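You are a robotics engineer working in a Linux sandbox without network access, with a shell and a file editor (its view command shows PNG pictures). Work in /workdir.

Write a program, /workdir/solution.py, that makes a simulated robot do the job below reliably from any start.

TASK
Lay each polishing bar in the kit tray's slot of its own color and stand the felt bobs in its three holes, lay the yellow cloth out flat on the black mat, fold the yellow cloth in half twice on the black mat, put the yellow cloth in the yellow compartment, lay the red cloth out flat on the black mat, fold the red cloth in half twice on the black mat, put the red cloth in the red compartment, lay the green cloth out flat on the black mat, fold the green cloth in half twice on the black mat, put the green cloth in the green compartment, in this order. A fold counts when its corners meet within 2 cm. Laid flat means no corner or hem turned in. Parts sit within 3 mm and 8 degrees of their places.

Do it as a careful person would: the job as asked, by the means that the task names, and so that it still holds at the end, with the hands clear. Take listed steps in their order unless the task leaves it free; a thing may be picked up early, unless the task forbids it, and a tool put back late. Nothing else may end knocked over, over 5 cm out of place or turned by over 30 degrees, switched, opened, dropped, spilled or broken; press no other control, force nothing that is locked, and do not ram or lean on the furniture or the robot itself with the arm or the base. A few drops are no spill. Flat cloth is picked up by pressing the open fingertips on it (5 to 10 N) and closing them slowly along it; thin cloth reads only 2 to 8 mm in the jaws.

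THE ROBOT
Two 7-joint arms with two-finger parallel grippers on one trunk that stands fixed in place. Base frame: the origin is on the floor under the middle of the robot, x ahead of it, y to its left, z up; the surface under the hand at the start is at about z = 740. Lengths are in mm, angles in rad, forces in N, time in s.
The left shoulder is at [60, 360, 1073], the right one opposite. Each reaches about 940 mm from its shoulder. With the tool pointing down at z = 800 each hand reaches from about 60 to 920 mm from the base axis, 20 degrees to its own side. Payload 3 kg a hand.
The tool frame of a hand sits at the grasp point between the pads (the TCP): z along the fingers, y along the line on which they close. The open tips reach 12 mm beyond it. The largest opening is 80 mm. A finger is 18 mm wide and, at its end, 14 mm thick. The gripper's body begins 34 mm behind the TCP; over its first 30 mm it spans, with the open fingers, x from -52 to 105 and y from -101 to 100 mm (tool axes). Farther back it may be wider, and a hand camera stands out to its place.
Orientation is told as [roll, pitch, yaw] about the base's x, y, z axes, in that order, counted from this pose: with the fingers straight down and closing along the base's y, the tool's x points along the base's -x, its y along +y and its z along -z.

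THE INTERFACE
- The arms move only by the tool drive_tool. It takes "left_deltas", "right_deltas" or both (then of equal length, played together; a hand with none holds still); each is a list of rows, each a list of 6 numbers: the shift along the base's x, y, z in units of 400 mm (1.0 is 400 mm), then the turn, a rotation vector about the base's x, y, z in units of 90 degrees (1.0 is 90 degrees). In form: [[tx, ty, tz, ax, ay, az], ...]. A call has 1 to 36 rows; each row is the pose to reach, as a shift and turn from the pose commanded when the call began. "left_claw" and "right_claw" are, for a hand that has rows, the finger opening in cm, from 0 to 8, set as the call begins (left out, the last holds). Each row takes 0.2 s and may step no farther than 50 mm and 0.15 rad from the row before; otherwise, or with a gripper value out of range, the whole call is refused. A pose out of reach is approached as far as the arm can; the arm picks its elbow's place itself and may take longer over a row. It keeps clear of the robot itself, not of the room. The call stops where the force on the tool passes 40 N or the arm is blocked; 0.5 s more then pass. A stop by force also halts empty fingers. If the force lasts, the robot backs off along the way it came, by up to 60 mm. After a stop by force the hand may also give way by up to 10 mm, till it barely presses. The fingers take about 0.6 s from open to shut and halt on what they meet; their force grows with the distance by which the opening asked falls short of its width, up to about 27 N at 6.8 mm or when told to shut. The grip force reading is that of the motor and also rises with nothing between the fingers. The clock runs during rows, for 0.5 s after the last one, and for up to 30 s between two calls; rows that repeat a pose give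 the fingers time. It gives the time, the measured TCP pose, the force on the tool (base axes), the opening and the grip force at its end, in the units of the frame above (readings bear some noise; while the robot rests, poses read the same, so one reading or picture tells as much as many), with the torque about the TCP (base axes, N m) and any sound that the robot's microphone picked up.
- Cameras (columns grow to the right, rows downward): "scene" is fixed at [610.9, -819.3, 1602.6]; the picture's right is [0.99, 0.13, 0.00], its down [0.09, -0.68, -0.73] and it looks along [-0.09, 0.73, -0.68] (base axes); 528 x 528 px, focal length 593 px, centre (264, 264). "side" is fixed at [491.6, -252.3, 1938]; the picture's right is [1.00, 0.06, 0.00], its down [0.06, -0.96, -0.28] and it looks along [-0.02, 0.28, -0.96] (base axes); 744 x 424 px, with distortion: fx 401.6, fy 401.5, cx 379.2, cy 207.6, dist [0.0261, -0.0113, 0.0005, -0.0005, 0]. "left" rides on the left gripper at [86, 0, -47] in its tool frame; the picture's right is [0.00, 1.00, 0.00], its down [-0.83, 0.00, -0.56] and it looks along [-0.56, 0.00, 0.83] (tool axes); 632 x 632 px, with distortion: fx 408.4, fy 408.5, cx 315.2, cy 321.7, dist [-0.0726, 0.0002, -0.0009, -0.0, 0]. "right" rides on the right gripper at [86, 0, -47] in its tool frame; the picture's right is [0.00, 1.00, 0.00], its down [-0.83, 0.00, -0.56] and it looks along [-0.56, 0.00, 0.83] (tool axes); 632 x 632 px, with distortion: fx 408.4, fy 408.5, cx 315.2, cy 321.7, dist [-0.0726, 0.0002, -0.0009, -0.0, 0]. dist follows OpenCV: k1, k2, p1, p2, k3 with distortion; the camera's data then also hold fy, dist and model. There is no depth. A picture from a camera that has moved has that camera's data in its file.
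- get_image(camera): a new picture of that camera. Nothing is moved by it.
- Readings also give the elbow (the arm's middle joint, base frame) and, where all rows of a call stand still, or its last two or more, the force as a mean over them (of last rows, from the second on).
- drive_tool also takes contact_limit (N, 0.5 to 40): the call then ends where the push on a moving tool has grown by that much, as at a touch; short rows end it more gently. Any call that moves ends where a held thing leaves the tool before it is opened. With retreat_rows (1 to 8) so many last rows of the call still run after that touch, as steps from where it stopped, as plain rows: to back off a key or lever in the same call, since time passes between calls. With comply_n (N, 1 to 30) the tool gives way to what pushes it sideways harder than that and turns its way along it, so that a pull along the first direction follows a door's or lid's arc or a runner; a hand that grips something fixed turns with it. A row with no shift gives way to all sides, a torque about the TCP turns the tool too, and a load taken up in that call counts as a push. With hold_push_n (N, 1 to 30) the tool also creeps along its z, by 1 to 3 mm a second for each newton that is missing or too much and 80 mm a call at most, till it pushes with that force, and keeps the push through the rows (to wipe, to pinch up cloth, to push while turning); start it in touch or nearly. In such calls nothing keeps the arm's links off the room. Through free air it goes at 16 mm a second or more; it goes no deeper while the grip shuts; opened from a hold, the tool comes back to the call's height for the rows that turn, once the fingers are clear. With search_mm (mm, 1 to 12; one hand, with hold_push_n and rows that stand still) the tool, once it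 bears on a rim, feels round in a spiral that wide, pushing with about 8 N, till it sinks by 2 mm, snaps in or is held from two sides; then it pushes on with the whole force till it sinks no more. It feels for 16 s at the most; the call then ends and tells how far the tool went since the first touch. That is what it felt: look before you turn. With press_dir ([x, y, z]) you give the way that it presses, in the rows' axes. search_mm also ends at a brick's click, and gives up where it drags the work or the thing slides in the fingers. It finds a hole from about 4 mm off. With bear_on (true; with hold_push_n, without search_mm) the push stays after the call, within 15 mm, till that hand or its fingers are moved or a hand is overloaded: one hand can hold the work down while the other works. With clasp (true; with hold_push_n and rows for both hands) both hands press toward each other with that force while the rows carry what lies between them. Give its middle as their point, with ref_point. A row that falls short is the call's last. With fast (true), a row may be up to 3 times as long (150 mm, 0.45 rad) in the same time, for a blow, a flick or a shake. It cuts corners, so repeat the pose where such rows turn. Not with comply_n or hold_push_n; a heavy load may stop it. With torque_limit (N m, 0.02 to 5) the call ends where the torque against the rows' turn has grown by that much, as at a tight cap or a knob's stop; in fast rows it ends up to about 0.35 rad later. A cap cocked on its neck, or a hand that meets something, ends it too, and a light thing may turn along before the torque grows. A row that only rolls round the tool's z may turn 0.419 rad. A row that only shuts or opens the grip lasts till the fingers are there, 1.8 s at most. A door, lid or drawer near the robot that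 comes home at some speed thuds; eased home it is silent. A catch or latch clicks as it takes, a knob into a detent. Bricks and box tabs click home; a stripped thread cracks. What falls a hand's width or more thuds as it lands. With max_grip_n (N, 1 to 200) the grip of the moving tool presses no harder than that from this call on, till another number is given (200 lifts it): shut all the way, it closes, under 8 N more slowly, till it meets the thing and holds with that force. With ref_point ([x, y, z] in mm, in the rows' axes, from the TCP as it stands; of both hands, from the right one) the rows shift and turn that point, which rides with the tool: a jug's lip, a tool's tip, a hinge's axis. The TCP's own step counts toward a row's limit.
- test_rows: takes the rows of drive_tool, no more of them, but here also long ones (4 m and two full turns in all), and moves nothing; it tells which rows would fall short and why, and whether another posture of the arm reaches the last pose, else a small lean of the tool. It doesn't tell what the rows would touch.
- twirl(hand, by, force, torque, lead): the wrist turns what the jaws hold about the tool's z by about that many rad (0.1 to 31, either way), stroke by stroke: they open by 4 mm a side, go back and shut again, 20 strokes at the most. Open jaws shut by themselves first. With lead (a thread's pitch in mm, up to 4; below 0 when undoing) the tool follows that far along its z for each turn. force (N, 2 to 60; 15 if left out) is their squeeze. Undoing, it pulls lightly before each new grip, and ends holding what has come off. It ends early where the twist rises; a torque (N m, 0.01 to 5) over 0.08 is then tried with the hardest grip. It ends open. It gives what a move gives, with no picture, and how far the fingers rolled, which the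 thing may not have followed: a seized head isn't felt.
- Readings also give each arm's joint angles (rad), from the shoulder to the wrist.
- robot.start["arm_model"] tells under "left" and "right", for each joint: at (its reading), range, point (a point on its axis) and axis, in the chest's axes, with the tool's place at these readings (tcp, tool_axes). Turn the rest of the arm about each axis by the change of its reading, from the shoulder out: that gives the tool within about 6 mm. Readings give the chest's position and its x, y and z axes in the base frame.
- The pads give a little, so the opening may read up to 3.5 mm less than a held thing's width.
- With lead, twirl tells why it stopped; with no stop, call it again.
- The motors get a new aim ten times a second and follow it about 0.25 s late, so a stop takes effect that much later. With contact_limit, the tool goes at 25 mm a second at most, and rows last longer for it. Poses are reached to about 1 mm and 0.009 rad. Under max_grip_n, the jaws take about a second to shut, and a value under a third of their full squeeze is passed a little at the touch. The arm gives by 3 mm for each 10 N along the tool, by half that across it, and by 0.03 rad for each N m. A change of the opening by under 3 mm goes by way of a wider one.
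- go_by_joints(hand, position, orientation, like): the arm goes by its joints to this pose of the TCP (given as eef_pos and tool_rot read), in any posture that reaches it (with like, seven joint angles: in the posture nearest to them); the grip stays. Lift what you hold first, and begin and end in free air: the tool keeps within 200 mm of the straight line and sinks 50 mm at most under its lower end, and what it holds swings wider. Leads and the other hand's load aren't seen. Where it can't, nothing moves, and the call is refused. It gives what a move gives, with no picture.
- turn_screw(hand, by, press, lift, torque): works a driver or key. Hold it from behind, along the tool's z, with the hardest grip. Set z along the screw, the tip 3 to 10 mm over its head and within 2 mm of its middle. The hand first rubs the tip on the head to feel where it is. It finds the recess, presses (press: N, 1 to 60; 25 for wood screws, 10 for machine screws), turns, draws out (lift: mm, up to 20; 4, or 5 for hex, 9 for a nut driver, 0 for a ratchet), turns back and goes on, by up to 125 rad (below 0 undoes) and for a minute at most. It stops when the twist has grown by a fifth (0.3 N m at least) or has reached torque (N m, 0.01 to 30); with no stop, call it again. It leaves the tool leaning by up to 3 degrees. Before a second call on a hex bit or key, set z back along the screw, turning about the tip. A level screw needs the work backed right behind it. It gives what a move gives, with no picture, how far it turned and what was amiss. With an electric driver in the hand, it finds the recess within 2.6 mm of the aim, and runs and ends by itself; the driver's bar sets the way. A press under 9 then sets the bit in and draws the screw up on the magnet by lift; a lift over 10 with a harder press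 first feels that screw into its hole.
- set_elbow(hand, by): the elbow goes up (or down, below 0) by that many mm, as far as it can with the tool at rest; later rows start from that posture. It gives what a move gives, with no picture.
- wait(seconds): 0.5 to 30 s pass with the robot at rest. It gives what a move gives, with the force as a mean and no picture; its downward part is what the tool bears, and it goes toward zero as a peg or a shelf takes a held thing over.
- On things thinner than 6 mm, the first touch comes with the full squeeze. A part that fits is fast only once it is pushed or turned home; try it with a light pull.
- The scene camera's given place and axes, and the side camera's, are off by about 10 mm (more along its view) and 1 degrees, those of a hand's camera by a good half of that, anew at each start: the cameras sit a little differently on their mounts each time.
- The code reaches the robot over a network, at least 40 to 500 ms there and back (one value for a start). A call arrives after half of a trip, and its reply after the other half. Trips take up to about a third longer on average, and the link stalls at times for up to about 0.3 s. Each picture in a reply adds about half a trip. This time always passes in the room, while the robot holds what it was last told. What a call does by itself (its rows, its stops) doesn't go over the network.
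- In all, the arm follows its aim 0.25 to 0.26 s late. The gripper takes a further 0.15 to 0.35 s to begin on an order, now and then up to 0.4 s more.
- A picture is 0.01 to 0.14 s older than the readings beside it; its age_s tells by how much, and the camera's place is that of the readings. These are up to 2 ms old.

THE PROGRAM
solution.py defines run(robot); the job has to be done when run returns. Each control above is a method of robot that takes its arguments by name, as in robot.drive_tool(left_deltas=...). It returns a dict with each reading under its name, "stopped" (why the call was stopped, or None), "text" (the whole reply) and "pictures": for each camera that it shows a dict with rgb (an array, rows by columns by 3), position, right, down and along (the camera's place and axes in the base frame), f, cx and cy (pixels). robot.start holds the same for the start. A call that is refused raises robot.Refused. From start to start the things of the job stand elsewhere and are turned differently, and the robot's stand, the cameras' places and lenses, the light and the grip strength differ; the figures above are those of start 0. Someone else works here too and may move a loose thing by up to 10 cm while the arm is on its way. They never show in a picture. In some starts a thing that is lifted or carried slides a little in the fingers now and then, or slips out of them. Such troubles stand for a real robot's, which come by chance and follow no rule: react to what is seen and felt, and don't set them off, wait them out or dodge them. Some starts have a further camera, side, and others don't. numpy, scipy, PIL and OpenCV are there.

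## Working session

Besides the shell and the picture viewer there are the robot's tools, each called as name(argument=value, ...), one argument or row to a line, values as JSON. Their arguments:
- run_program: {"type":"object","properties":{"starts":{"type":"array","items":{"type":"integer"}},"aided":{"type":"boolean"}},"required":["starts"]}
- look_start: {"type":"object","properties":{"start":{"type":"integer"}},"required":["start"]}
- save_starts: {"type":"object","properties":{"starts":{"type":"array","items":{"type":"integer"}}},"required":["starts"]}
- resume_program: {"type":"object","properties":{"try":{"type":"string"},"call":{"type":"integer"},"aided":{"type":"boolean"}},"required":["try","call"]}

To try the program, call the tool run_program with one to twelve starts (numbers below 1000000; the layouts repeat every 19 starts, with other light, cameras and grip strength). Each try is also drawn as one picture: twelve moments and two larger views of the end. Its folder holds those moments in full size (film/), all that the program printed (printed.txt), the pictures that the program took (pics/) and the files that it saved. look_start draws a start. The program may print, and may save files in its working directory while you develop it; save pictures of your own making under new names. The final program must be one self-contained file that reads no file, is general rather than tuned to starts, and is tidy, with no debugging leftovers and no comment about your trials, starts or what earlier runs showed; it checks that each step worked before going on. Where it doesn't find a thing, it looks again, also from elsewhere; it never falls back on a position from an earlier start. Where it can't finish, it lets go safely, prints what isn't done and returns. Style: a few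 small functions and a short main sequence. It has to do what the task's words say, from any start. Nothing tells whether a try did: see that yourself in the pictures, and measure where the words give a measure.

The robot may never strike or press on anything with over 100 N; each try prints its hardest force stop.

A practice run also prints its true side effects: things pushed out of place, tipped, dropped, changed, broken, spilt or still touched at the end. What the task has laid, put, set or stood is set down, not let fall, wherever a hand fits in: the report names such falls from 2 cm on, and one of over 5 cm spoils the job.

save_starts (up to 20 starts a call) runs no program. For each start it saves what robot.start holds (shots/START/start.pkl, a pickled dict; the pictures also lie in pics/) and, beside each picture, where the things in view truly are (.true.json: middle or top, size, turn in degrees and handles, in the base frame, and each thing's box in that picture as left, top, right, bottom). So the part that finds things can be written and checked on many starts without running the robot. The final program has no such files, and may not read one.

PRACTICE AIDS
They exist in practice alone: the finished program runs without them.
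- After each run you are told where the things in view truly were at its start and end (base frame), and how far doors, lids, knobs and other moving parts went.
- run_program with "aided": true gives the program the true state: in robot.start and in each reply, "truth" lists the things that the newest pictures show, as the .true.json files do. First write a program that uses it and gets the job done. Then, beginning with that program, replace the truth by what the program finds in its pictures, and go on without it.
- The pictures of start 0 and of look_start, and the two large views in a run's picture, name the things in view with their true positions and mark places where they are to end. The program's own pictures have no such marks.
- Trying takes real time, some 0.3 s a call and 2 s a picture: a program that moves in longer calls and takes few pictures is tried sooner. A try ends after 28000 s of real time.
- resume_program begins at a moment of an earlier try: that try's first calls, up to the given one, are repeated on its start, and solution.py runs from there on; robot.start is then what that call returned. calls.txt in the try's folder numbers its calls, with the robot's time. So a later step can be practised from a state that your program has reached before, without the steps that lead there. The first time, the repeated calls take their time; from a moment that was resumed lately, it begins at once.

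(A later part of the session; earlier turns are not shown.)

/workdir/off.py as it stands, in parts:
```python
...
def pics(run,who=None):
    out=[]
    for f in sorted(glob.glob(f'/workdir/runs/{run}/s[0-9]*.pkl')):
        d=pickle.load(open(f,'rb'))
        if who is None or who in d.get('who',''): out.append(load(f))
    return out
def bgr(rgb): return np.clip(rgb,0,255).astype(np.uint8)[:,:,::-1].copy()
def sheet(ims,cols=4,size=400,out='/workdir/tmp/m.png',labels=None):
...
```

View /workdir/tmp/m.png

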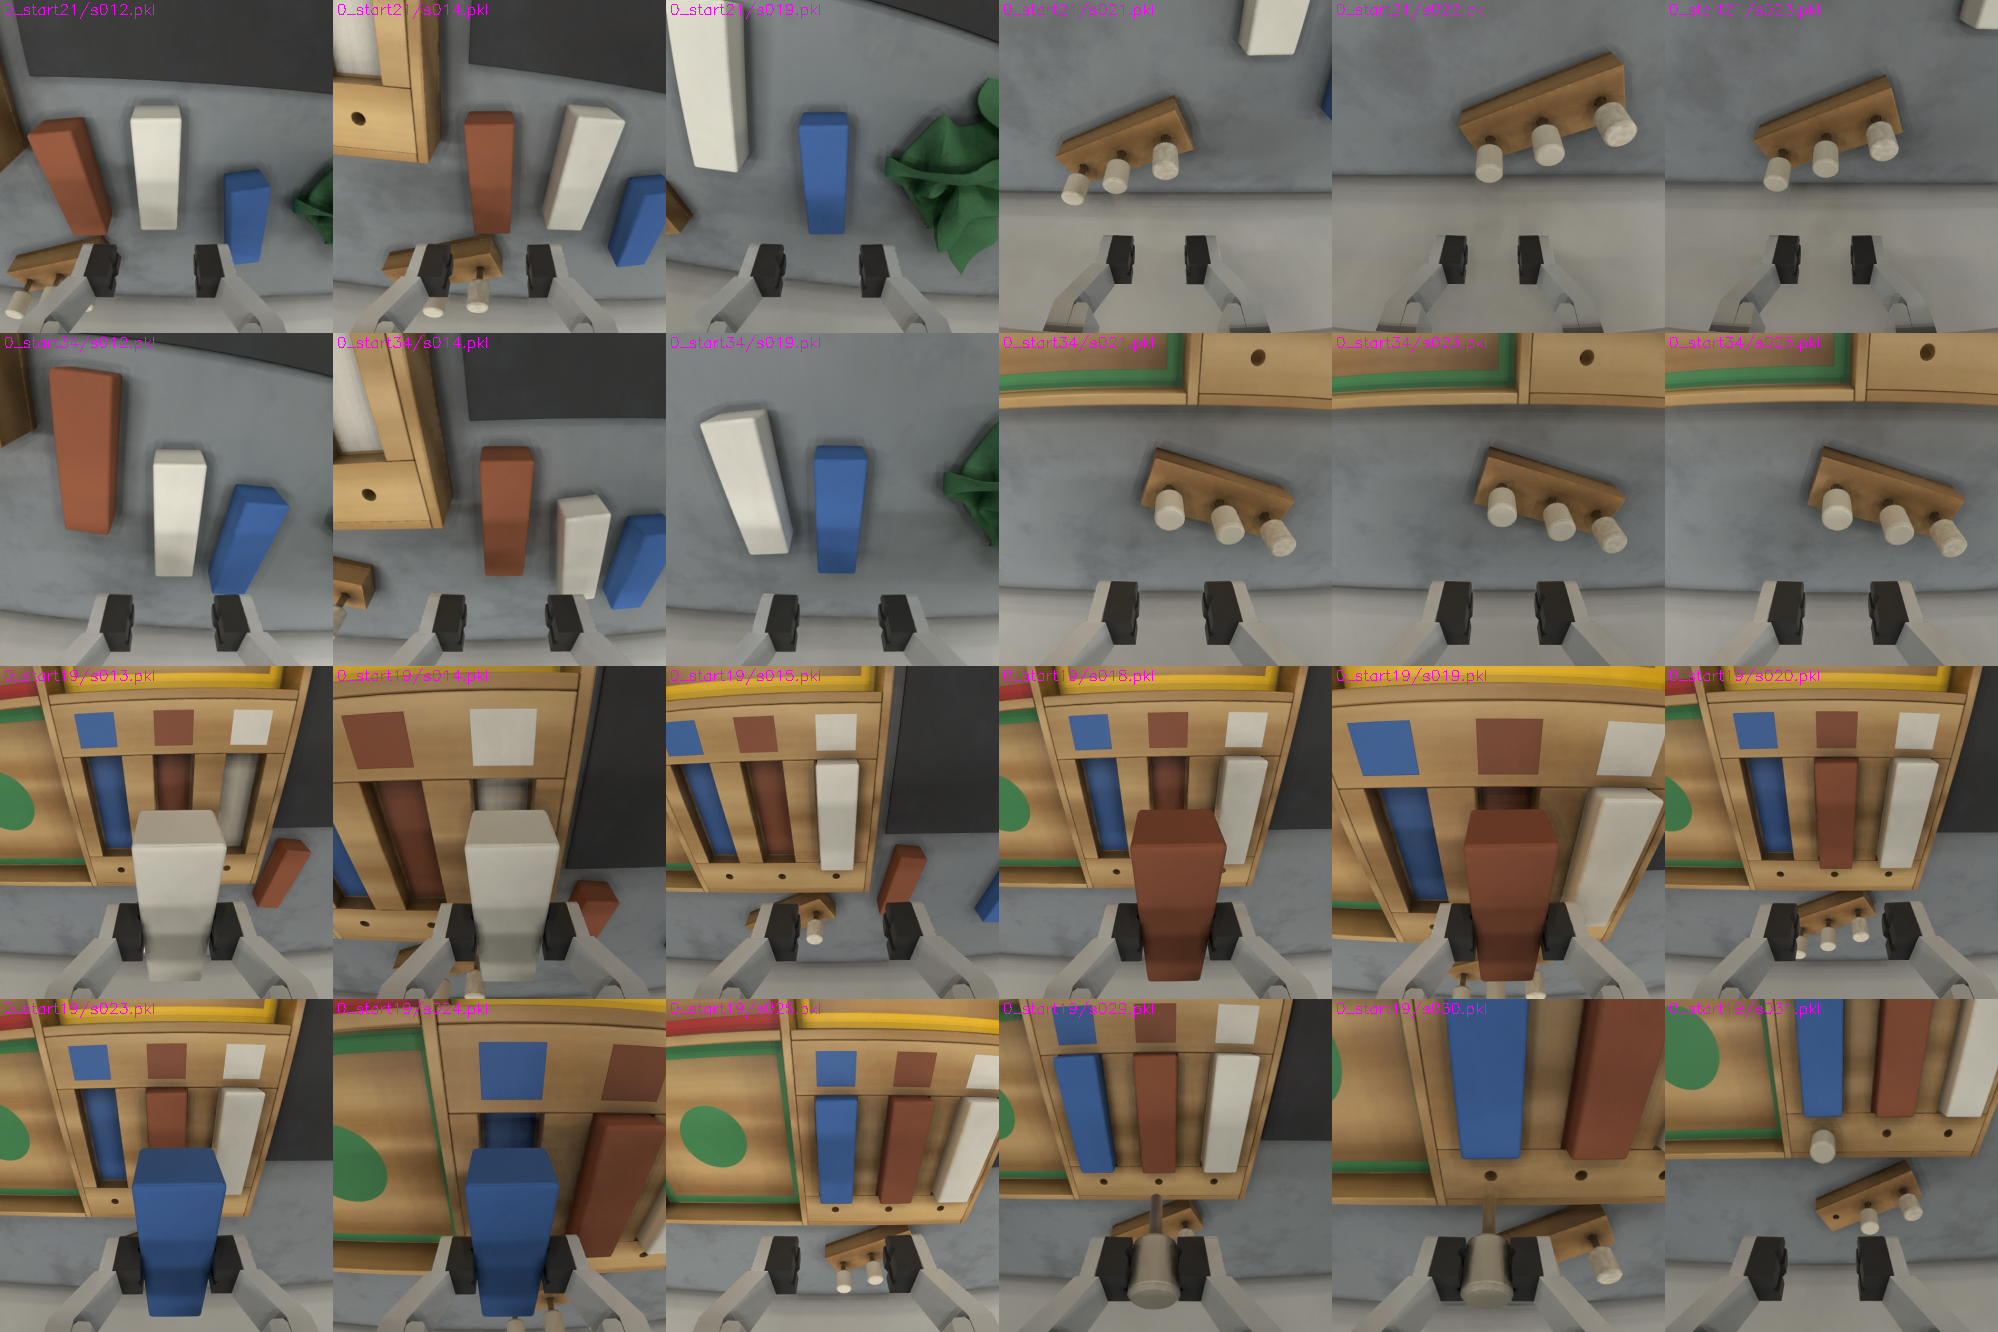

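```bash
cd /workdir; sed -n '45,47p' runs/010_start19/calls.txt | cut -c1-400; grep -A42 "^grip \[0.2,1.6" runs/010_start19/log.txt | cut -c1-90 | head -32
```

```text
45 86.6 s drive_tool
46 87.8 s drive_tool
47 89.1 s drive_tool
grip [0.2,1.6,-7.2] ([728.0, -93.0, 772.0], -61.0, 0)
t222 parts/travel n7 r[607.0,-120.4,893.6] F[0,0,0] w17.4 g33 
  pic 29 right parts
insert [594.3,-122.2,773.2] -0.16
t225 parts n4 r[658.9,-175.1,831.5] F[-1,0,1] w17.4 g32 
  pic 30 right parts
held ([660.0, -175.0, 814.0], -61.0, 0) [658.9,-175.1,831.5]
t229 parts/lower_into n2 r[657.0,-172.7,822.5] F[0,0,0] w17.4 g33 
t230 parts/lower_into n9 r[657.0,-172.9,817.7] F[-1,0,-1] w17.3 g33 stopped in row 4 (righ
   sunk 0.30 [0.0,0.0,0.0]
t232 parts/lower_into n1 r[656.6,-171.7,821.9] F[0,-1,0] w17.3 g32 
t233 parts/lower_into n2 r[658.3,-173.7,821.6] F[-1,1,-1] w17.3 g34 
t234 parts/lower_into n8 r[658.2,-172.8,818.2] F[0,0,0] w17.3 g33 stopped in row 3 (right 
   sunk -0.20 [0.8,0.0,0.0]
t236 parts/lower_into n1 r[658.4,-174.2,821.7] F[0,-1,0] w17.3 g33 
t237 parts/lower_into n2 r[657.0,-172.6,822.1] F[0,0,0] w17.3 g33 
t238 parts/lower_into n9 r[657.1,-172.4,818.0] F[-1,0,0] w17.3 g33 stopped in row 3 (right
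   sunk 0.00 [-0.8,0.0,0.0]
t239 parts/lower_into n1 r[656.5,-171.5,822.1] F[0,0,0] w17.3 g33 
t241 parts/lower_into n2 r[656.7,-171.7,822.1] F[1,1,0] w17.3 g34 
t242 parts/lower_into n9 r[656.7,-171.8,818.1] F[0,0,0] w17.3 g33 stopped in row 3 (right 
   sunk -0.10 [0.0,0.8,0.0]
t243 parts/lower_into n1 r[657.0,-173.1,822.3] F[0,-1,0] w17.3 g33 
t245 parts/lower_into n2 r[657.3,-172.6,821.0] F[-1,0,0] w17.3 g33 
t246 parts/lower_into n8 r[657.9,-172.3,818.1] F[1,0,0] w17.3 g33 stopped in row 3 (right 
   sunk -0.10 [0.0,-0.8,0.0]
t247 parts/lower_into n1 r[657.9,-172.7,821.7] F[1,0,-1] w17.3 g33 
t249 parts/lower_into n2 r[659.0,-173.1,821.6] F[1,0,0] w17.3 g32 
t250 parts/lower_into n8 r[659.1,-172.7,818.2] F[0,1,0] w17.3 g33 stopped in row 3 (right 
   sunk -0.20 [1.6,0.0,0.0]
t251 parts/lower_into n1 r[658.9,-172.7,821.6] F[-1,0,-1] w17.3 g34 
t253 parts/lower_into n2 r[656.1,-172.9,822.1] F[0,-1,0] w17.3 g33 
```

```bash
cd /workdir; for s in 19 20 21 22 23 24 30 33 34 35 36 37; do echo $s $(grep -h -E "^(heap|tip|span)|Error|Trouble" runs/010_start$s/log.txt | sed 's/stopped in row.*force.*/STOP/' | tr -d ' ' | cut -c1-45 | tr '\n' ' '); done; grep -A32 "^heap" runs/010_start21/log.txt | cut -c1-210
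```

```text
19 heap[392.7,333.1,752.2]0.00 tip[490.6,88.6,1096.4]3.74len175.18 span209.40None1.70 tip[477.6,89.1,1074.0]3.04len196.44 span217.98STOP tip[495.2,156.8,994.2]1.09len282.72
20 heap[393.1,334.9,752.3]0.00 tip[510.5,89.0,1113.1]2.96len162.44 span195.17None1.80 tip[490.6,87.1,1076.1]1.79len195.39 span227.73STOP tip[481.4,152.7,982.4]1.38len292.65
21 heap[672.1,217.0,752.1]0.60 tip[448.4,57.8,977.0]7.50len296.77 span328.90None1.90 tip[456.8,50.6,959.0]3.05len315.21 span342.66STOP tip[465.0,161.6,974.0]1.44len302.36
22 heap[669.7,221.2,752.1]0.60 tip[489.8,119.3,995.9]3.65len275.51 span310.33None1.50 tip[482.3,61.4,971.7]1.40len301.06 span331.68STOP tip[517.5,143.8,977.4]4.32len299.64
23 heap[548.9,394.4,752.1]-0.30 tip[481.9,36.7,1056.2]20.34len223.27 span256.79None0.20 tip[475.2,42.9,1057.3]3.64len220.31 span245.69STOP tip[432.6,148.1,964.2]18.58len311.84
24 heap[551.2,394.0,751.7]-0.30 tip[453.9,-22.0,1037.5]20.88len263.05 span298.51None0.00 tip[453.8,-21.0,1037.4]20.74len262.66 span298.28None0.00 tip[454.4,-23.0,1037.3]20.02len263.70
30 heap[671.2,218.2,752.4]0.60 tip[457.8,51.4,984.9]1.22len289.52 span321.92None2.10 tip[459.0,52.7,980.3]1.46len293.74 span319.93STOP tip[513.4,150.0,972.1]7.58len305.21
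33 heap[781.5,246.9,751.8]-0.90 tip[489.6,73.8,1013.3]1.35len258.80 span283.74STOP tip[461.6,150.0,955.5]1.02len318.55 span348.94STOP tip[456.7,38.7,977.0]2.49len299.66
34 heap[621.3,271.0,752.5]0.60 tip[508.1,105.1,990.4]10.19len282.20 span313.19None1.90 tip[450.6,55.7,974.8]15.81len299.15 span325.20STOP tip[465.3,162.6,956.2]1.47len320.04
35 heap[550.2,394.2,752.5]-0.30 tip[411.5,57.5,1064.3]1.87len218.02 span251.38None0.00 tip[412.5,58.8,1063.0]1.82len218.79 span251.85None0.00 tip[412.4,59.6,1063.4]1.60len218.26
36 heap[718.9,267.7,752.4]0.60 tip[485.5,59.9,979.5]0.75len293.67 span326.98None1.70 tip[498.9,71.0,967.7]2.35len305.05 span335.44STOP tip[484.2,154.5,971.5]2.25len303.76
37 heap[388.8,337.9,752.4]0.00 tip[513.5,79.6,1095.5]5.38len181.05 span214.51None1.80 tip[467.7,132.8,1086.9]22.23len186.06 span215.92None2.40 tip[471.5,52.7,1037.9]8.15len236.93
heap [672.1,217.0,752.1] 0.60
t189 hang/travel n7 l[672.8,216.6,829.9] F[0,-2,1] w39.7 g0 
t191 hang n4 l[671.8,218.1,762.7] F[0,0,1] w39.7 g0 
t192 hang/pinch n4 l[672.2,217.9,755.3] F[0,0,5] w39.7 g0 
t198 hang/pinch n1 l[673.4,217.3,755.1] F[0,0,5] w2.3 g9 
t199 hang n2 l[671.8,216.0,790.9] F[0,0,0] w2.0 g8 
t205 hang n28 l[470.2,101.4,1270.5] F[0,-1,0] w2.0 g7 r[601.6,-172.1,970.3] F[0,0,0] w26.1 g0 
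t207 hang/lowest_tip n2 r[600.9,-168.2,970.0] F[-1,0,1] w80.0 g0 
  pic 33 right hang/lowest_tip
t209 hang/lowest_tip n7 r[381.4,-184.2,968.2] F[0,0,0] w80.0 g0 
  pic 34 right hang/lowest_tip
t211 hang/lowest_tip n4 r[491.8,-200.3,970.6] F[0,0,1] w80.0 g0 
  pic 35 right hang/lowest_tip
tip [448.4,57.8,977.0] 7.50 len 296.77
t213 hang n6 r[449.1,-50.5,989.2] F[0,0,0] w59.7 g0 
  pic 36 right hang
t215 hang n4 r[447.2,57.0,989.4] F[0,-1,-1] w59.7 g0 
t217 hang n1 r[447.2,57.1,989.5] F[-1,0,0] w1.9 g29 
  pic 37 right hang
t220 hang n2 r[443.7,52.1,945.6] F[0,1,3] w1.9 g30 
span 328.90 None 1.90
t221 hang n3 r[448.3,-51.6,987.2] F[0,1,0] w60.2 g0 
t224 hang/lowest_tip n7 r[602.4,-168.9,970.5] F[-1,0,0] w80.1 g0 
  pic 38 right hang/lowest_tip
t226 hang/lowest_tip n7 r[382.5,-186.3,969.1] F[0,-1,0] w80.1 g0 
  pic 39 right hang/lowest_tip
t228 hang/lowest_tip n4 r[490.3,-196.9,970.7] F[0,1,0] w80.1 g0 
  pic 40 right hang/lowest_tip
tip [456.8,50.6,959.0] 3.05 len 315.21
t230 hang n6 r[456.9,-60.6,971.0] F[0,1,0] w60.0 g0 
  pic 41 right hang
t232 hang n4 r[456.7,50.7,969.6] F[0,1,0] w60.0 g0 
t233 hang n1 r[456.8,50.4,969.9] F[0,1,0] w1.9 g28 
```

```bash
cd /workdir; cat > tmp/v15.py <<'EOF'
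from off import *
import sys
ims=[];lab=[]
for s in sys.argv[2:]:
    P=[p for p in pics('%s_start%s'%(sys.argv[1],s)) if p.d['who'].startswith('hang') and 'survey' not in p.d['who'] and 'scan' not in p.d['who']]
    for p in P[:14]:
        im=bgr(p.rgb)[::-1,::-1]; ims.append(np.ascontiguousarray(im)); lab.append(s+p.path[-8:-4]+p.d['cam'][0])
sheet(ims,7,285,labels=lab)
EOF
./py tmp/v15.py 010 19 21 24
```

```text
(no output)
```

View /workdir/tmp/m.png

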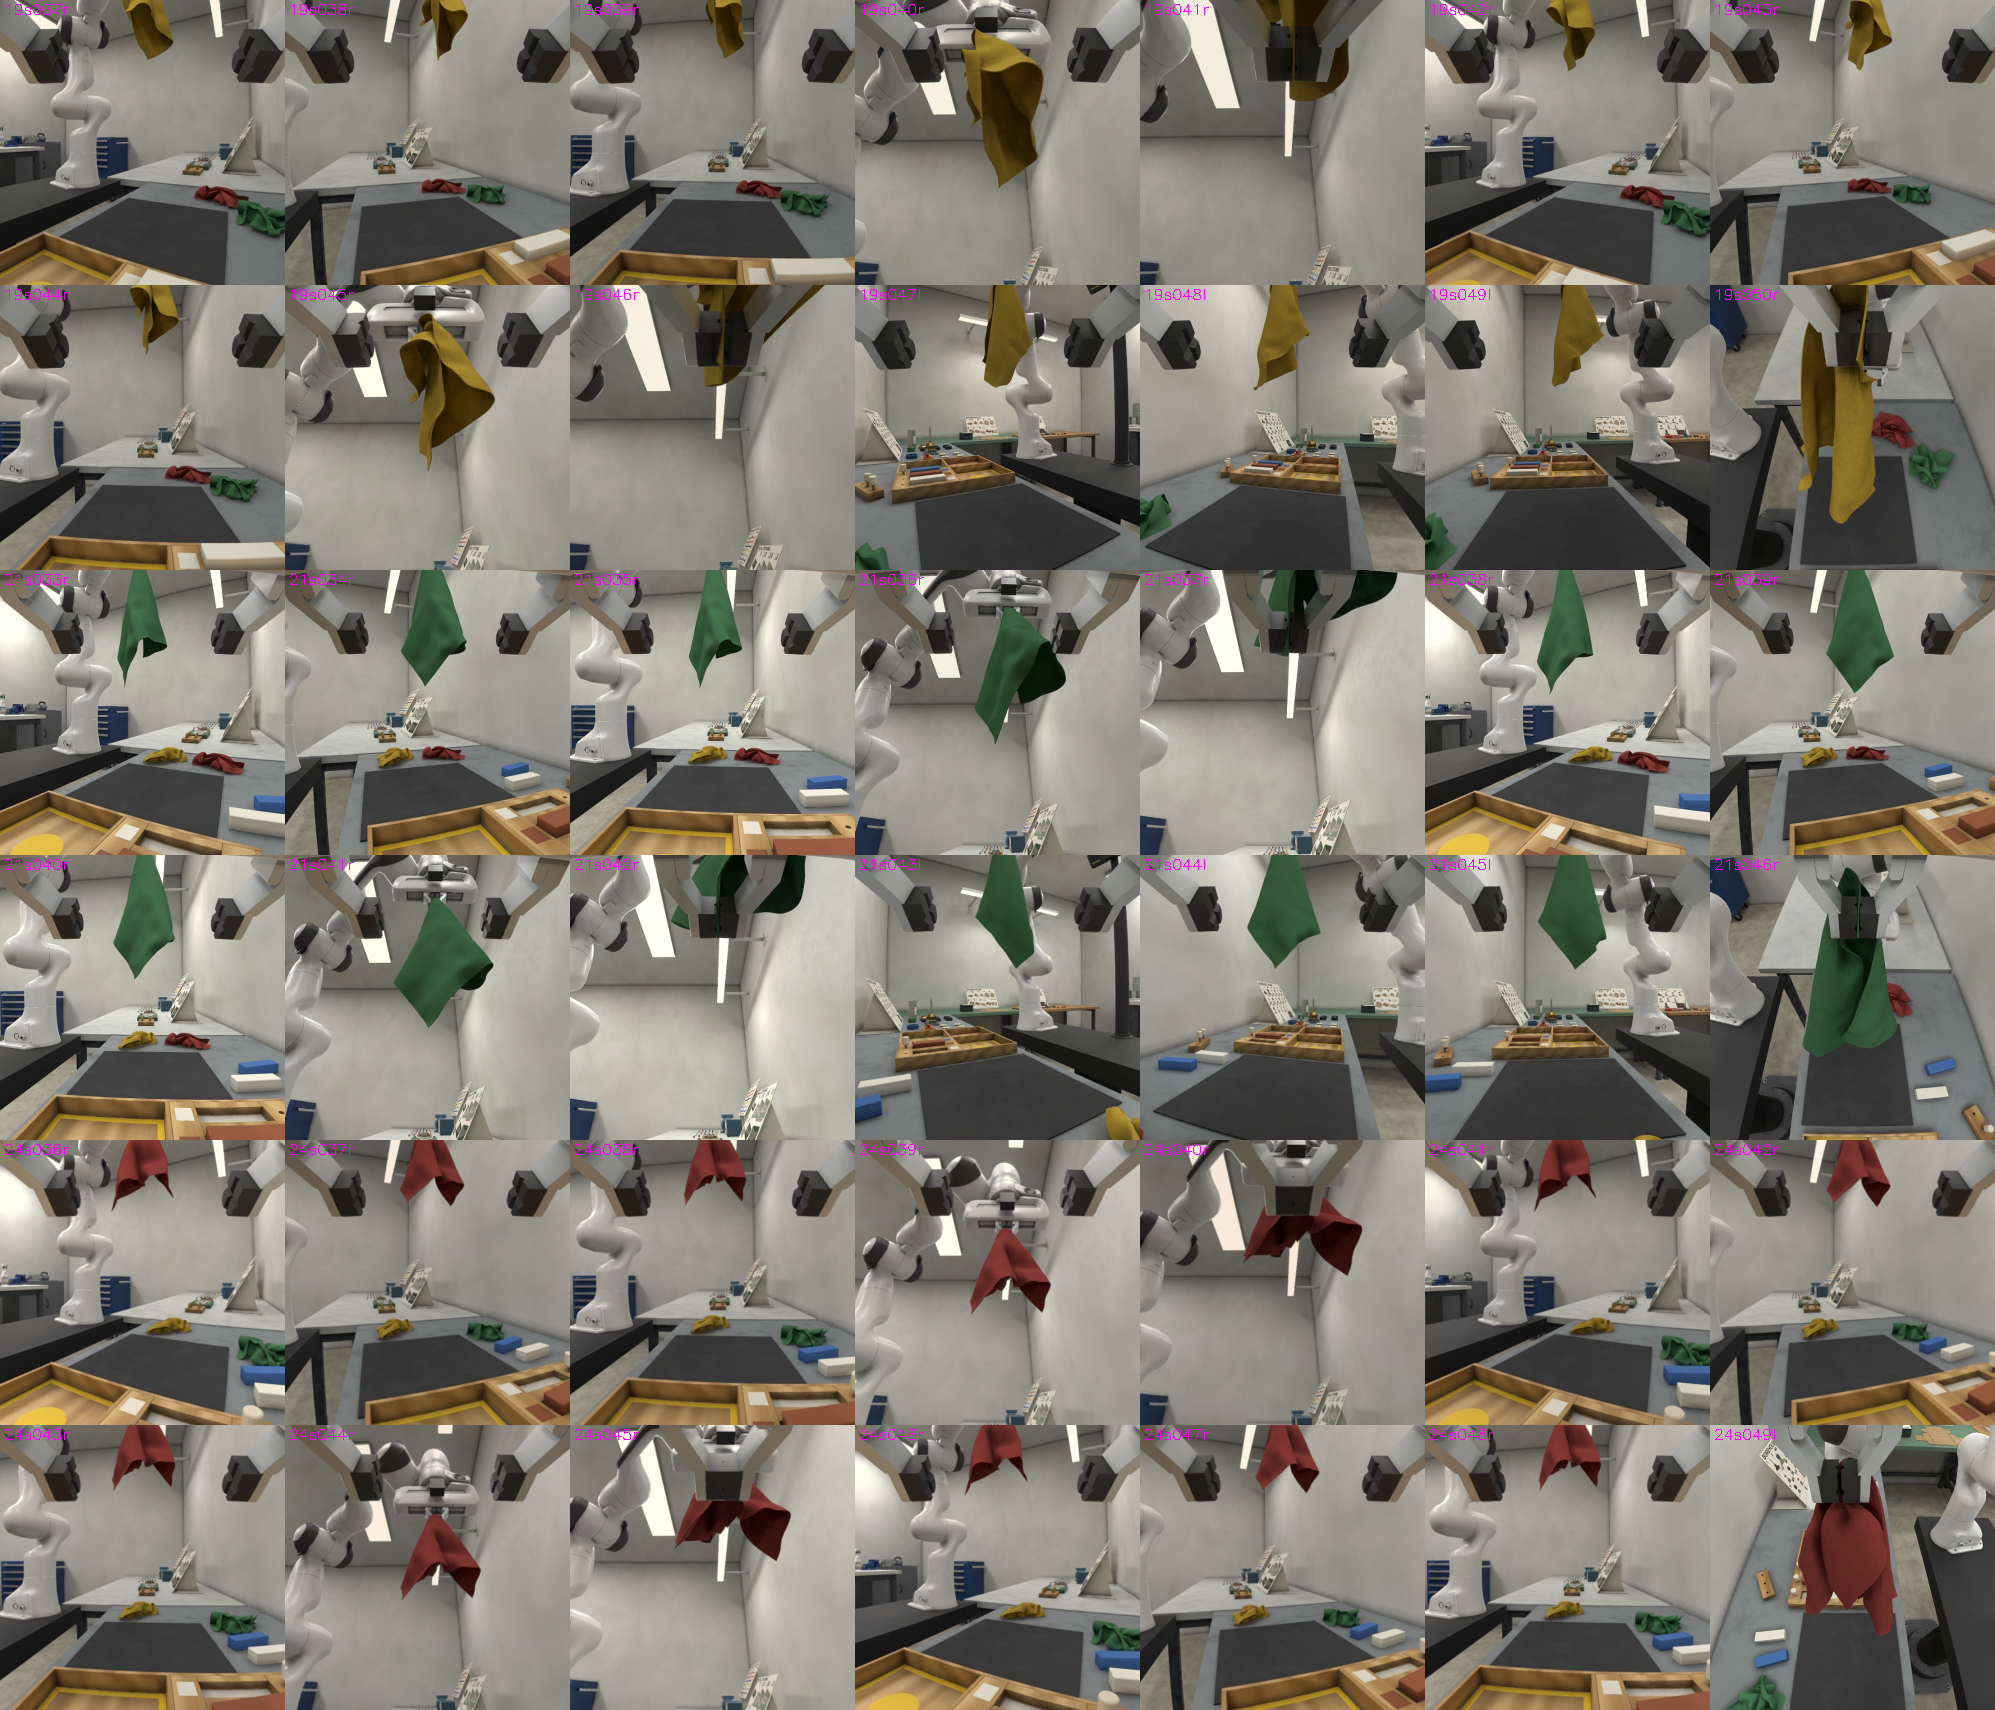

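```bash
cd /workdir; ls; cat build.sh; cat dev.py; cat off.py; cat src/a_core.py
```

```text
__pycache__
base.py
build.sh
dev.py
exp
mont.py
off.py
pics
py
runs
shots
solution.py
src
start0
tmp
#!/bin/bash
# build.sh EXPERIMENT.py -> solution.py with dev helpers;  build.sh -> final
cd /workdir
if [ -z "$1" ]; then cat src/[a-z]_*.py > solution.py; else cat src/[a-y]_*.py dev.py "$1" > solution.py; fi
python3 -m py_compile solution.py && wc -l solution.py


# ---------------------------------------------------------------- DEV
import time, pickle, traceback
def log(*a):
    with open('log.txt','a') as f: print(*[str(np.round(x.astype(float),1).tolist()).replace(' ','') if isinstance(x,np.ndarray) else ('%.2f'%x if isinstance(x,float) else x) for x in a],file=f)
class Spy:
    def __init__(s,robot):
        s._r=robot; s.start=robot.start; s.Refused=robot.Refused; s.last=robot.start; s.n=0; s.t0=time.time()
    def _who(s):
        return '/'.join(f.name for f in traceback.extract_stack()[:-2] if f.name not in('drive','follow','move','go','stay','look','wait','run','<module>','_run','<lambda>','<dictcomp>','<listcomp>') and f.filename==traceback.extract_stack()[-1].filename)[-48:]
    def drive_tool(s,**kw):
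        L=s.last=s._r.drive_tool(**kw); hs=[h for h in HANDS if h+'_deltas' in kw]
        log('t%.0f'%L['t'],s._who(),'n%d'%len(kw[hs[0]+'_deltas']),*['%s%s F%s w%s g%.0f'%(h[0],str(np.round(L[h+'_eef_pos'],1).tolist()).replace(' ',''),str(np.round(L[h+'_wrist_force']).astype(int).tolist()).replace(' ',''),L[h+'_width'],L[h+'_grip_force']) for h in hs],(L['stopped'] or '')[:100],*[l[:200] for l in L['text'].split('\n') if not l.startswith(('left_','right_','left j','right j','t:','chest','stopped','stops so'))])
        return L
    def wait(s,**kw):
        s.last=s._r.wait(**kw); return s.last
    def test_rows(s,**kw):
        r=s._r.test_rows(**kw); log('test',r['text'][:200]); return r
    def get_image(s,camera):
        r=s._r.get_image(camera=camera); s.n+=1
        p=dict(r['pictures'][camera]); p['truth']=r.get('truth'); p['state']={k:v for k,v in s.last.items() if k not in('pictures','truth','text')}; p['cam']=camera; p['who']=s._who()
        p['rgb']=cv2.imencode('.png',p['rgb'])[1]
        if RIG and camera in HANDS: p['mount']=RIG[0].mount[camera]; p['gains']=RIG[0].gains[camera]; p['place']=RIG[0].camera[camera][0]
        pickle.dump(p,open('s%03d.pkl'%s.n,'wb')); log('  pic',s.n,camera,p['who'])
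        return r
    def __getattr__(s,k): return getattr(s._r,k)
RIG=[]
_init=Rig.__init__
def _init2(self,robot):
    _init(self,robot); RIG[:]=[self]
Rig.__init__=_init2
def seed(robot):
    return int(abs(robot.start['left_eef_pos'][0])*10)
def which(robot):
    return min(IDS,key=lambda s:abs(IDS[s]-robot.start['left_eef_pos'][0]))
IDS={0: 564.2, 1: 460.8, 2: 507.4, 3: 591.9, 4: 500.1, 5: 537.1, 6: 498.7, 7: 587.8, 8: 592.0, 9: 498.0, 10: 444.6, 11: 512.4, 12: 453.9, 13: 481.7, 14: 437.4, 15: 452.8, 16: 461.4, 17: 487.4, 18: 426.4}
"""offline helpers"""
import glob, pickle, os
exec(''.join(open(f).read() for f in sorted(glob.glob('/workdir/src/[a-y]_*.py'))),globals())
def log(*a): print(*[np.round(x,1) if isinstance(x,np.ndarray) else x for x in a])
def load(path,mount=None,gains=None):
    d=pickle.load(open(path,'rb'))
    if d['rgb'].ndim<3: d['rgb']=cv2.imdecode(d['rgb'],1)
    st=d['state']; h=d['cam']; place=vec(*st[h+'_eef_pos'])+tool(*st[h+'_tool_rot'][::-1])@d.get('place',vec(86,0,-47))
    p=Picture(d,place,d.get('mount',np.zeros(6)) if mount is None else mount,d.get('gains',np.ones(3)) if gains is None else gains); p.d=d; p.path=path
    return p
def pics(run,who=None):
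    out=[]
    for f in sorted(glob.glob(f'/workdir/runs/{run}/s[0-9]*.pkl')):
        d=pickle.load(open(f,'rb'))
        if who is None or who in d.get('who',''): out.append(load(f))
    return out
def bgr(rgb): return np.clip(rgb,0,255).astype(np.uint8)[:,:,::-1].copy()
def sheet(ims,cols=4,size=400,out='/workdir/tmp/m.png',labels=None):
    o=[]
    for i,im in enumerate(ims):
        h,w=im.shape[:2]; s=size/max(h,w); im=cv2.resize(im,(int(w*s),int(h*s)),interpolation=cv2.INTER_AREA if s<1 else cv2.INTER_CUBIC)
        c=np.zeros((size,size,3),np.uint8); c[:im.shape[0],:im.shape[1]]=im
        if labels: cv2.putText(c,str(labels[i]),(3,14),0,.5,(255,0,255),1)
        o.append(c)
    while len(o)%cols: o.append(o[0]*0)
    cv2.imwrite(out,np.vstack([np.hstack(o[i:i+cols]) for i in range(0,len(o),cols)]))

def hsv(rgb):
    hue, saturation, value = cv2.split(cv2.cvtColor(cv2.GaussianBlur(rgb, (0, 0), 0.8), cv2.COLOR_RGB2HSV))
    return np.where(hue > 240, hue - 360, hue), saturation, value
"""Pack a polishing kit: bars into slots, bobs into holes, three cloths spread, folded and put away."""
from itertools import combinations, product

import cv2
import numpy as np
from scipy.ndimage import gaussian_filter1d, map_coordinates
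from scipy.optimize import least_squares
from scipy.spatial.distance import cdist
from scipy.spatial.transform import Rotation
from scipy.stats import siegelslopes

PI = np.pi
HANDS = ("left", "right")
SIDE = {"left": 1, "right": -1}
OTHER = {"left": "right", "right": "left"}
UP = np.array([0.0, 0.0, 1.0])
TIP = 12.0  # the fingertips reach this far beyond the TCP
COLOURS = {  # ranges of hue and saturation
    "white": (-120, 240, 0.0, 0.24), "blue": (200, 235, 0.3, 1.0), "brown": (11, 26, 0.35, 1.0),
    "yellow": (38.5, 66, 0.58, 1.0), "red": (-25, 10.5, 0.35, 1.0), "green": (100, 160, 0.22, 1.0),
}


class Trouble(Exception):
    """A step did not work."""


# ---------------------------------------------------------------- geometry

def vec(*values):
    return np.array(values, float)


def at(point, z):
    return vec(point[0], point[1], z)


def norm(v):
    return float(np.linalg.norm(v))


def unit(v):
    return v / max(norm(v), 1e-9)


def heading(angle):
    return vec(np.cos(angle), np.sin(angle), 0)


def bearing(v):
    return float(np.arctan2(v[1], v[0]))


def wrap(angle, period=2 * PI, about=0.0):
    return (angle - about + period / 2) % period - period / 2 + about


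def spin(rotvec):
    return Rotation.from_rotvec(rotvec).as_matrix()


def tool(yaw=0.0, pitch=0.0, roll=0.0):
    """Tool axes as columns; with no angles the fingers point down and close along y."""
    return Rotation.from_euler("xyz", [roll, pitch, yaw]).as_matrix() @ np.diag([-1.0, 1.0, -1.0])


def outward(hand, turn=0.0, pitch=0.0):
    """Tool axes with the camera on the hand's own side; pitch -pi/2 points it at the other hand."""
    return tool(-SIDE[hand] * PI / 2 + turn, pitch)


# ---------------------------------------------------------------- pictures

class Picture:
    """A hand camera's picture with its corrected pose and neutral colours."""

    def __init__(self, data, place, mount, gains):
        self.rgb = data["rgb"].astype(np.float32) * gains.astype(np.float32)
        self.lens = np.array([[data["f"], 0, data["cx"]], [0, data.get("fy", data["f"]), data["cy"]], [0, 0, 1.0]])
        self.dist = np.array(data.get("dist", np.zeros(5)), float)
        axes = np.column_stack([data["right"], data["down"], data["along"]])
        self.given = place, Rotation.from_matrix(axes).as_matrix()
        self.remount(mount)

    def remount(self, mount):
        self.eye = self.given[0] + self.given[1] @ mount[:3]
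        self.axes = self.given[1] @ spin(mount[3:])

    def project(self, points):
        local = (np.asarray(points, float) - self.eye) @ self.axes
        depth = np.maximum(local[..., 2], 1e-3)
        x, y = np.clip(local[..., 0] / depth, -1.5, 1.5), np.clip(local[..., 1] / depth, -1.5, 1.5)
        k1, k2, p1, p2, k3 = self.dist
        r2 = x * x + y * y
        radial = 1 + r2 * (k1 + r2 * (k2 + r2 * k3))
        u = x * radial + 2 * p1 * x * y + p2 * (r2 + 2 * x * x)
        v = y * radial + 2 * p2 * x * y + p1 * (r2 + 2 * y * y)
        return np.stack([u, v], -1) * np.diag(self.lens)[:2] + self.lens[:2, 2]

    def rays(self, pixels):
        flat = cv2.undistortPoints(np.asarray(pixels, float).reshape(-1, 1, 2), self.lens, self.dist)[:, 0]
        rays = np.column_stack([flat, np.ones(len(flat))]) @ self.axes.T
        return rays / np.linalg.norm(rays, axis=1, keepdims=True)

    def on_plane(self, pixels, z):
        rays = self.rays(pixels)
        return self.eye + rays * ((z - self.eye[2]) / rays[:, 2])[:, None]

    def sees(self, points, margin=2):
        pixels = self.project(points)
        return np.all((pixels > margin) & (pixels < vec(*self.rgb.shape[1::-1]) - 1 - margin), axis=-1)

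    def sample(self, points):
        """Colours at a grid of points; black where the picture does not reach."""
        pixels = self.project(points).astype(np.float32)
        return cv2.remap(self.rgb, pixels[..., 0], pixels[..., 1], cv2.INTER_LINEAR)


class Plan:
    """A picture redrawn as seen from above, for things at the height of middle; rows run along x."""

    def __init__(self, picture, middle, reach, cell=1.0):
        self.corner, self.cell = middle - vec(reach, reach, 0), cell
        steps = np.arange(0, 2 * reach, cell)
        self.points = self.corner + np.stack(np.meshgrid(steps, steps, [0.0], indexing="ij"), -1)[:, :, 0]
        self.rgb = picture.sample(self.points)
        self.seen = picture.sees(self.points)

    def place(self, pixels):
        """Base coordinates of (column, row) pixels."""
        pixels = np.asarray(pixels, float)
        return self.corner + self.cell * np.stack([pixels[..., 1], pixels[..., 0], 0 * pixels[..., 0]], -1)


def coloured(rgb, colour):
    """Brightness where the picture has this colour, zero elsewhere."""
    hue, saturation, value = cv2.split(cv2.cvtColor(cv2.GaussianBlur(rgb, (0, 0), 0.8), cv2.COLOR_RGB2HSV))
    hue = wrap(hue, 360, 60)
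    first, last, palest, deepest = COLOURS[colour]
    return value * ((first <= hue) & (hue <= last) & (palest <= saturation) & (saturation <= deepest) & (value > 14))


def patches(mask, least=20):
    """The connected parts of a mask, largest first."""
    count, labels, stats, _ = cv2.connectedComponentsWithStats(mask.astype(np.uint8))
    order = sorted(range(1, count), key=lambda i: -stats[i, cv2.CC_STAT_AREA])
    return [labels == i for i in order if stats[i, cv2.CC_STAT_AREA] >= least]


def outline(mask):
    contours, _ = cv2.findContours(mask.astype(np.uint8), cv2.RETR_EXTERNAL, cv2.CHAIN_APPROX_NONE)
    return max(contours, key=len)[:, 0].astype(float)


def grown(mask, size):
    return cv2.dilate(mask.astype(np.uint8), cv2.getStructuringElement(cv2.MORPH_ELLIPSE, (size | 1, size | 1))) > 0


def opened(mask, size):
    return grown(~grown(~mask, size), size)


def box_round(points):
    """Middle, length, width and bearing of the smallest rectangle round points on a level."""
    (x, y), (a, b), degrees = cv2.minAreaRect(points[:, :2].astype(np.float32))
    return vec(x, y, points[0, 2]), max(a, b), min(a, b), wrap(np.radians(degrees + (a < b) * 90), PI)


def faces(plan, colour, length, width, slack):
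    """Middle and bearing of each evenly lit face of this colour and size, brightest first."""
    light, found = coloured(plan.rgb, colour), []
    peaks = cv2.GaussianBlur(light, (0, 0), 2.5 / plan.cell)
    for _ in range(25):
        spot = np.unravel_index(peaks.argmax(), peaks.shape)
        if peaks[spot] < 45:
            break
        for share in (0.88, 0.8):
            labels = cv2.connectedComponents(opened(light > share * peaks[spot], 5).astype(np.uint8))[1]
            face = (labels == labels[spot]) & (labels > 0)
            if face.any():
                middle, long, short, yaw = box_round(plan.place(outline(face)))
                full = face.sum() * plan.cell ** 2 > 0.7 * long * short
                if full and max(abs(long - length), abs(short - width)) < slack:
                    found.append((middle, yaw))
                    break
        face[spot] = True
        peaks[grown(face, int(12 / plan.cell))] = 0
    return found


def meeting(eyes, rays):
    """The point nearest to all the rays, and its greatest distance from one of them."""
    across = [np.eye(3) - np.outer(ray, ray) for ray in rays]
    point = np.linalg.lstsq(sum(across), sum(a @ eye for a, eye in zip(across, eyes)), rcond=None)[0]
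    return point, max(norm(a @ (point - eye)) for a, eye in zip(across, eyes))


# ---------------------------------------------------------------- the robot

class Rig:
    """The robot, driven by poses in the base frame, with calibrated hand cameras."""

    def __init__(self, robot):
        self.robot, self.state = robot, robot.start
        self.mount = {hand: np.zeros(6) for hand in HANDS}
        self.gains = {hand: np.ones(3) for hand in HANDS}
        self.camera = {}
        for hand in HANDS:
            data, axes = robot.start["pictures"][hand], self.axes(hand)
            self.camera[hand] = (data["position"] - self.tcp(hand)) @ axes, data["along"] @ axes

    def tcp(self, hand):
        return vec(*self.state[hand + "_eef_pos"])

    def axes(self, hand):
        return tool(*self.state[hand + "_tool_rot"][::-1])

    def width(self, hand):
        return self.state[hand + "_width"]

    def force(self, hand):
        return vec(*self.state.get(hand + "_mean force", self.state[hand + "_wrist_force"]))

    def look(self, hand):
        place = self.tcp(hand) + self.axes(hand) @ self.camera[hand][0]
        return Picture(self.robot.get_image(camera=hand)["pictures"][hand], place, self.mount[hand], self.gains[hand])

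    def wait(self, seconds):
        self.state = self.robot.wait(seconds=seconds)

    def viewpoint(self, hand, target, distance, axes):
        """The tool pose from which the hand's camera looks at target."""
        place, along = self.camera[hand]
        return target - axes @ (place + distance * along), axes

    def drive(self, rows, jaws=None, **options):
        """One call with rows of (shift in mm, turn in rad); tells why it was stopped, if it was."""
        for hand, steps in rows.items():
            options[hand + "_deltas"] = (np.array(steps, float) / np.repeat([400, PI / 2], 3)).tolist()
            if jaws is not None:
                options[hand + "_claw"] = jaws / 10
        self.state = self.robot.drive_tool(**options)
        return self.state["stopped"]

    def stay(self, hands, rows=1, **options):
        return self.drive({hand: np.zeros((rows, 6)) for hand in hands}, **options)

    def follow(self, ways, step=45.0, ease=False, rest=0, **options):
        """Take each hand through its (point, axes) stations in step with the other; axes may be None."""
        paths = self.interpolate(ways, step, ease, rest)
        bases = {hand: (self.tcp(hand), self.axes(hand)) for hand in ways}
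        for first in range(0, max(map(len, paths.values())), 36):
            parts = {hand: path[first:first + 36] for hand, path in paths.items()}
            rows = {hand: [[*(point - bases[hand][0]), *Rotation.from_matrix(axes @ bases[hand][1].T).as_rotvec()]
                           for point, axes in part] for hand, part in parts.items()}
            if self.drive(rows, **options):
                break
            bases = {hand: part[-1] for hand, part in parts.items()}
        return self.state["stopped"]

    def interpolate(self, ways, step, ease, rest):
        count, legs = max(map(len, ways.values())), {}
        for hand, way in ways.items():
            point, axes, legs[hand] = self.tcp(hand), self.axes(hand), []
            for goal, goal_axes in list(way) + [way[-1]] * (count - len(way)):
                goal_axes = axes if goal_axes is None else goal_axes
                legs[hand].append((point, axes, goal - point, Rotation.from_matrix(goal_axes @ axes.T).as_rotvec()))
                point, axes = goal, goal_axes
        cost = np.max([[max(norm(leg[2]) / step, norm(leg[3]) / 0.14, 1e-6) for leg in legs[hand]] for hand in ways], 0)
        ticks = np.arange(int(np.ceil(cost.sum())) + 4 * ease)
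        speed = np.minimum(np.minimum(ticks + 1, len(ticks) - ticks), 5 if ease else 1)
        progress = np.interp(np.cumsum(speed) / speed.sum() * cost.sum(), np.r_[0, np.cumsum(cost)], range(count + 1))
        paths = {hand: [] for hand in ways}
        for part in np.r_[progress, [count] * rest]:
            index = min(int(part), count - 1)
            for hand in ways:
                point, axes, shift, turn = legs[hand][index]
                paths[hand].append((point + (part - index) * shift, spin((part - index) * turn) @ axes))
        return paths

    def move(self, ways, **options):
        """Like follow, for free air: being stopped is trouble."""
        if self.follow(ways, **options):
            raise Trouble(self.state["stopped"])

    def go(self, hand, point, axes=None, **options):
        self.move({hand: [(point, axes)]}, **options)
```

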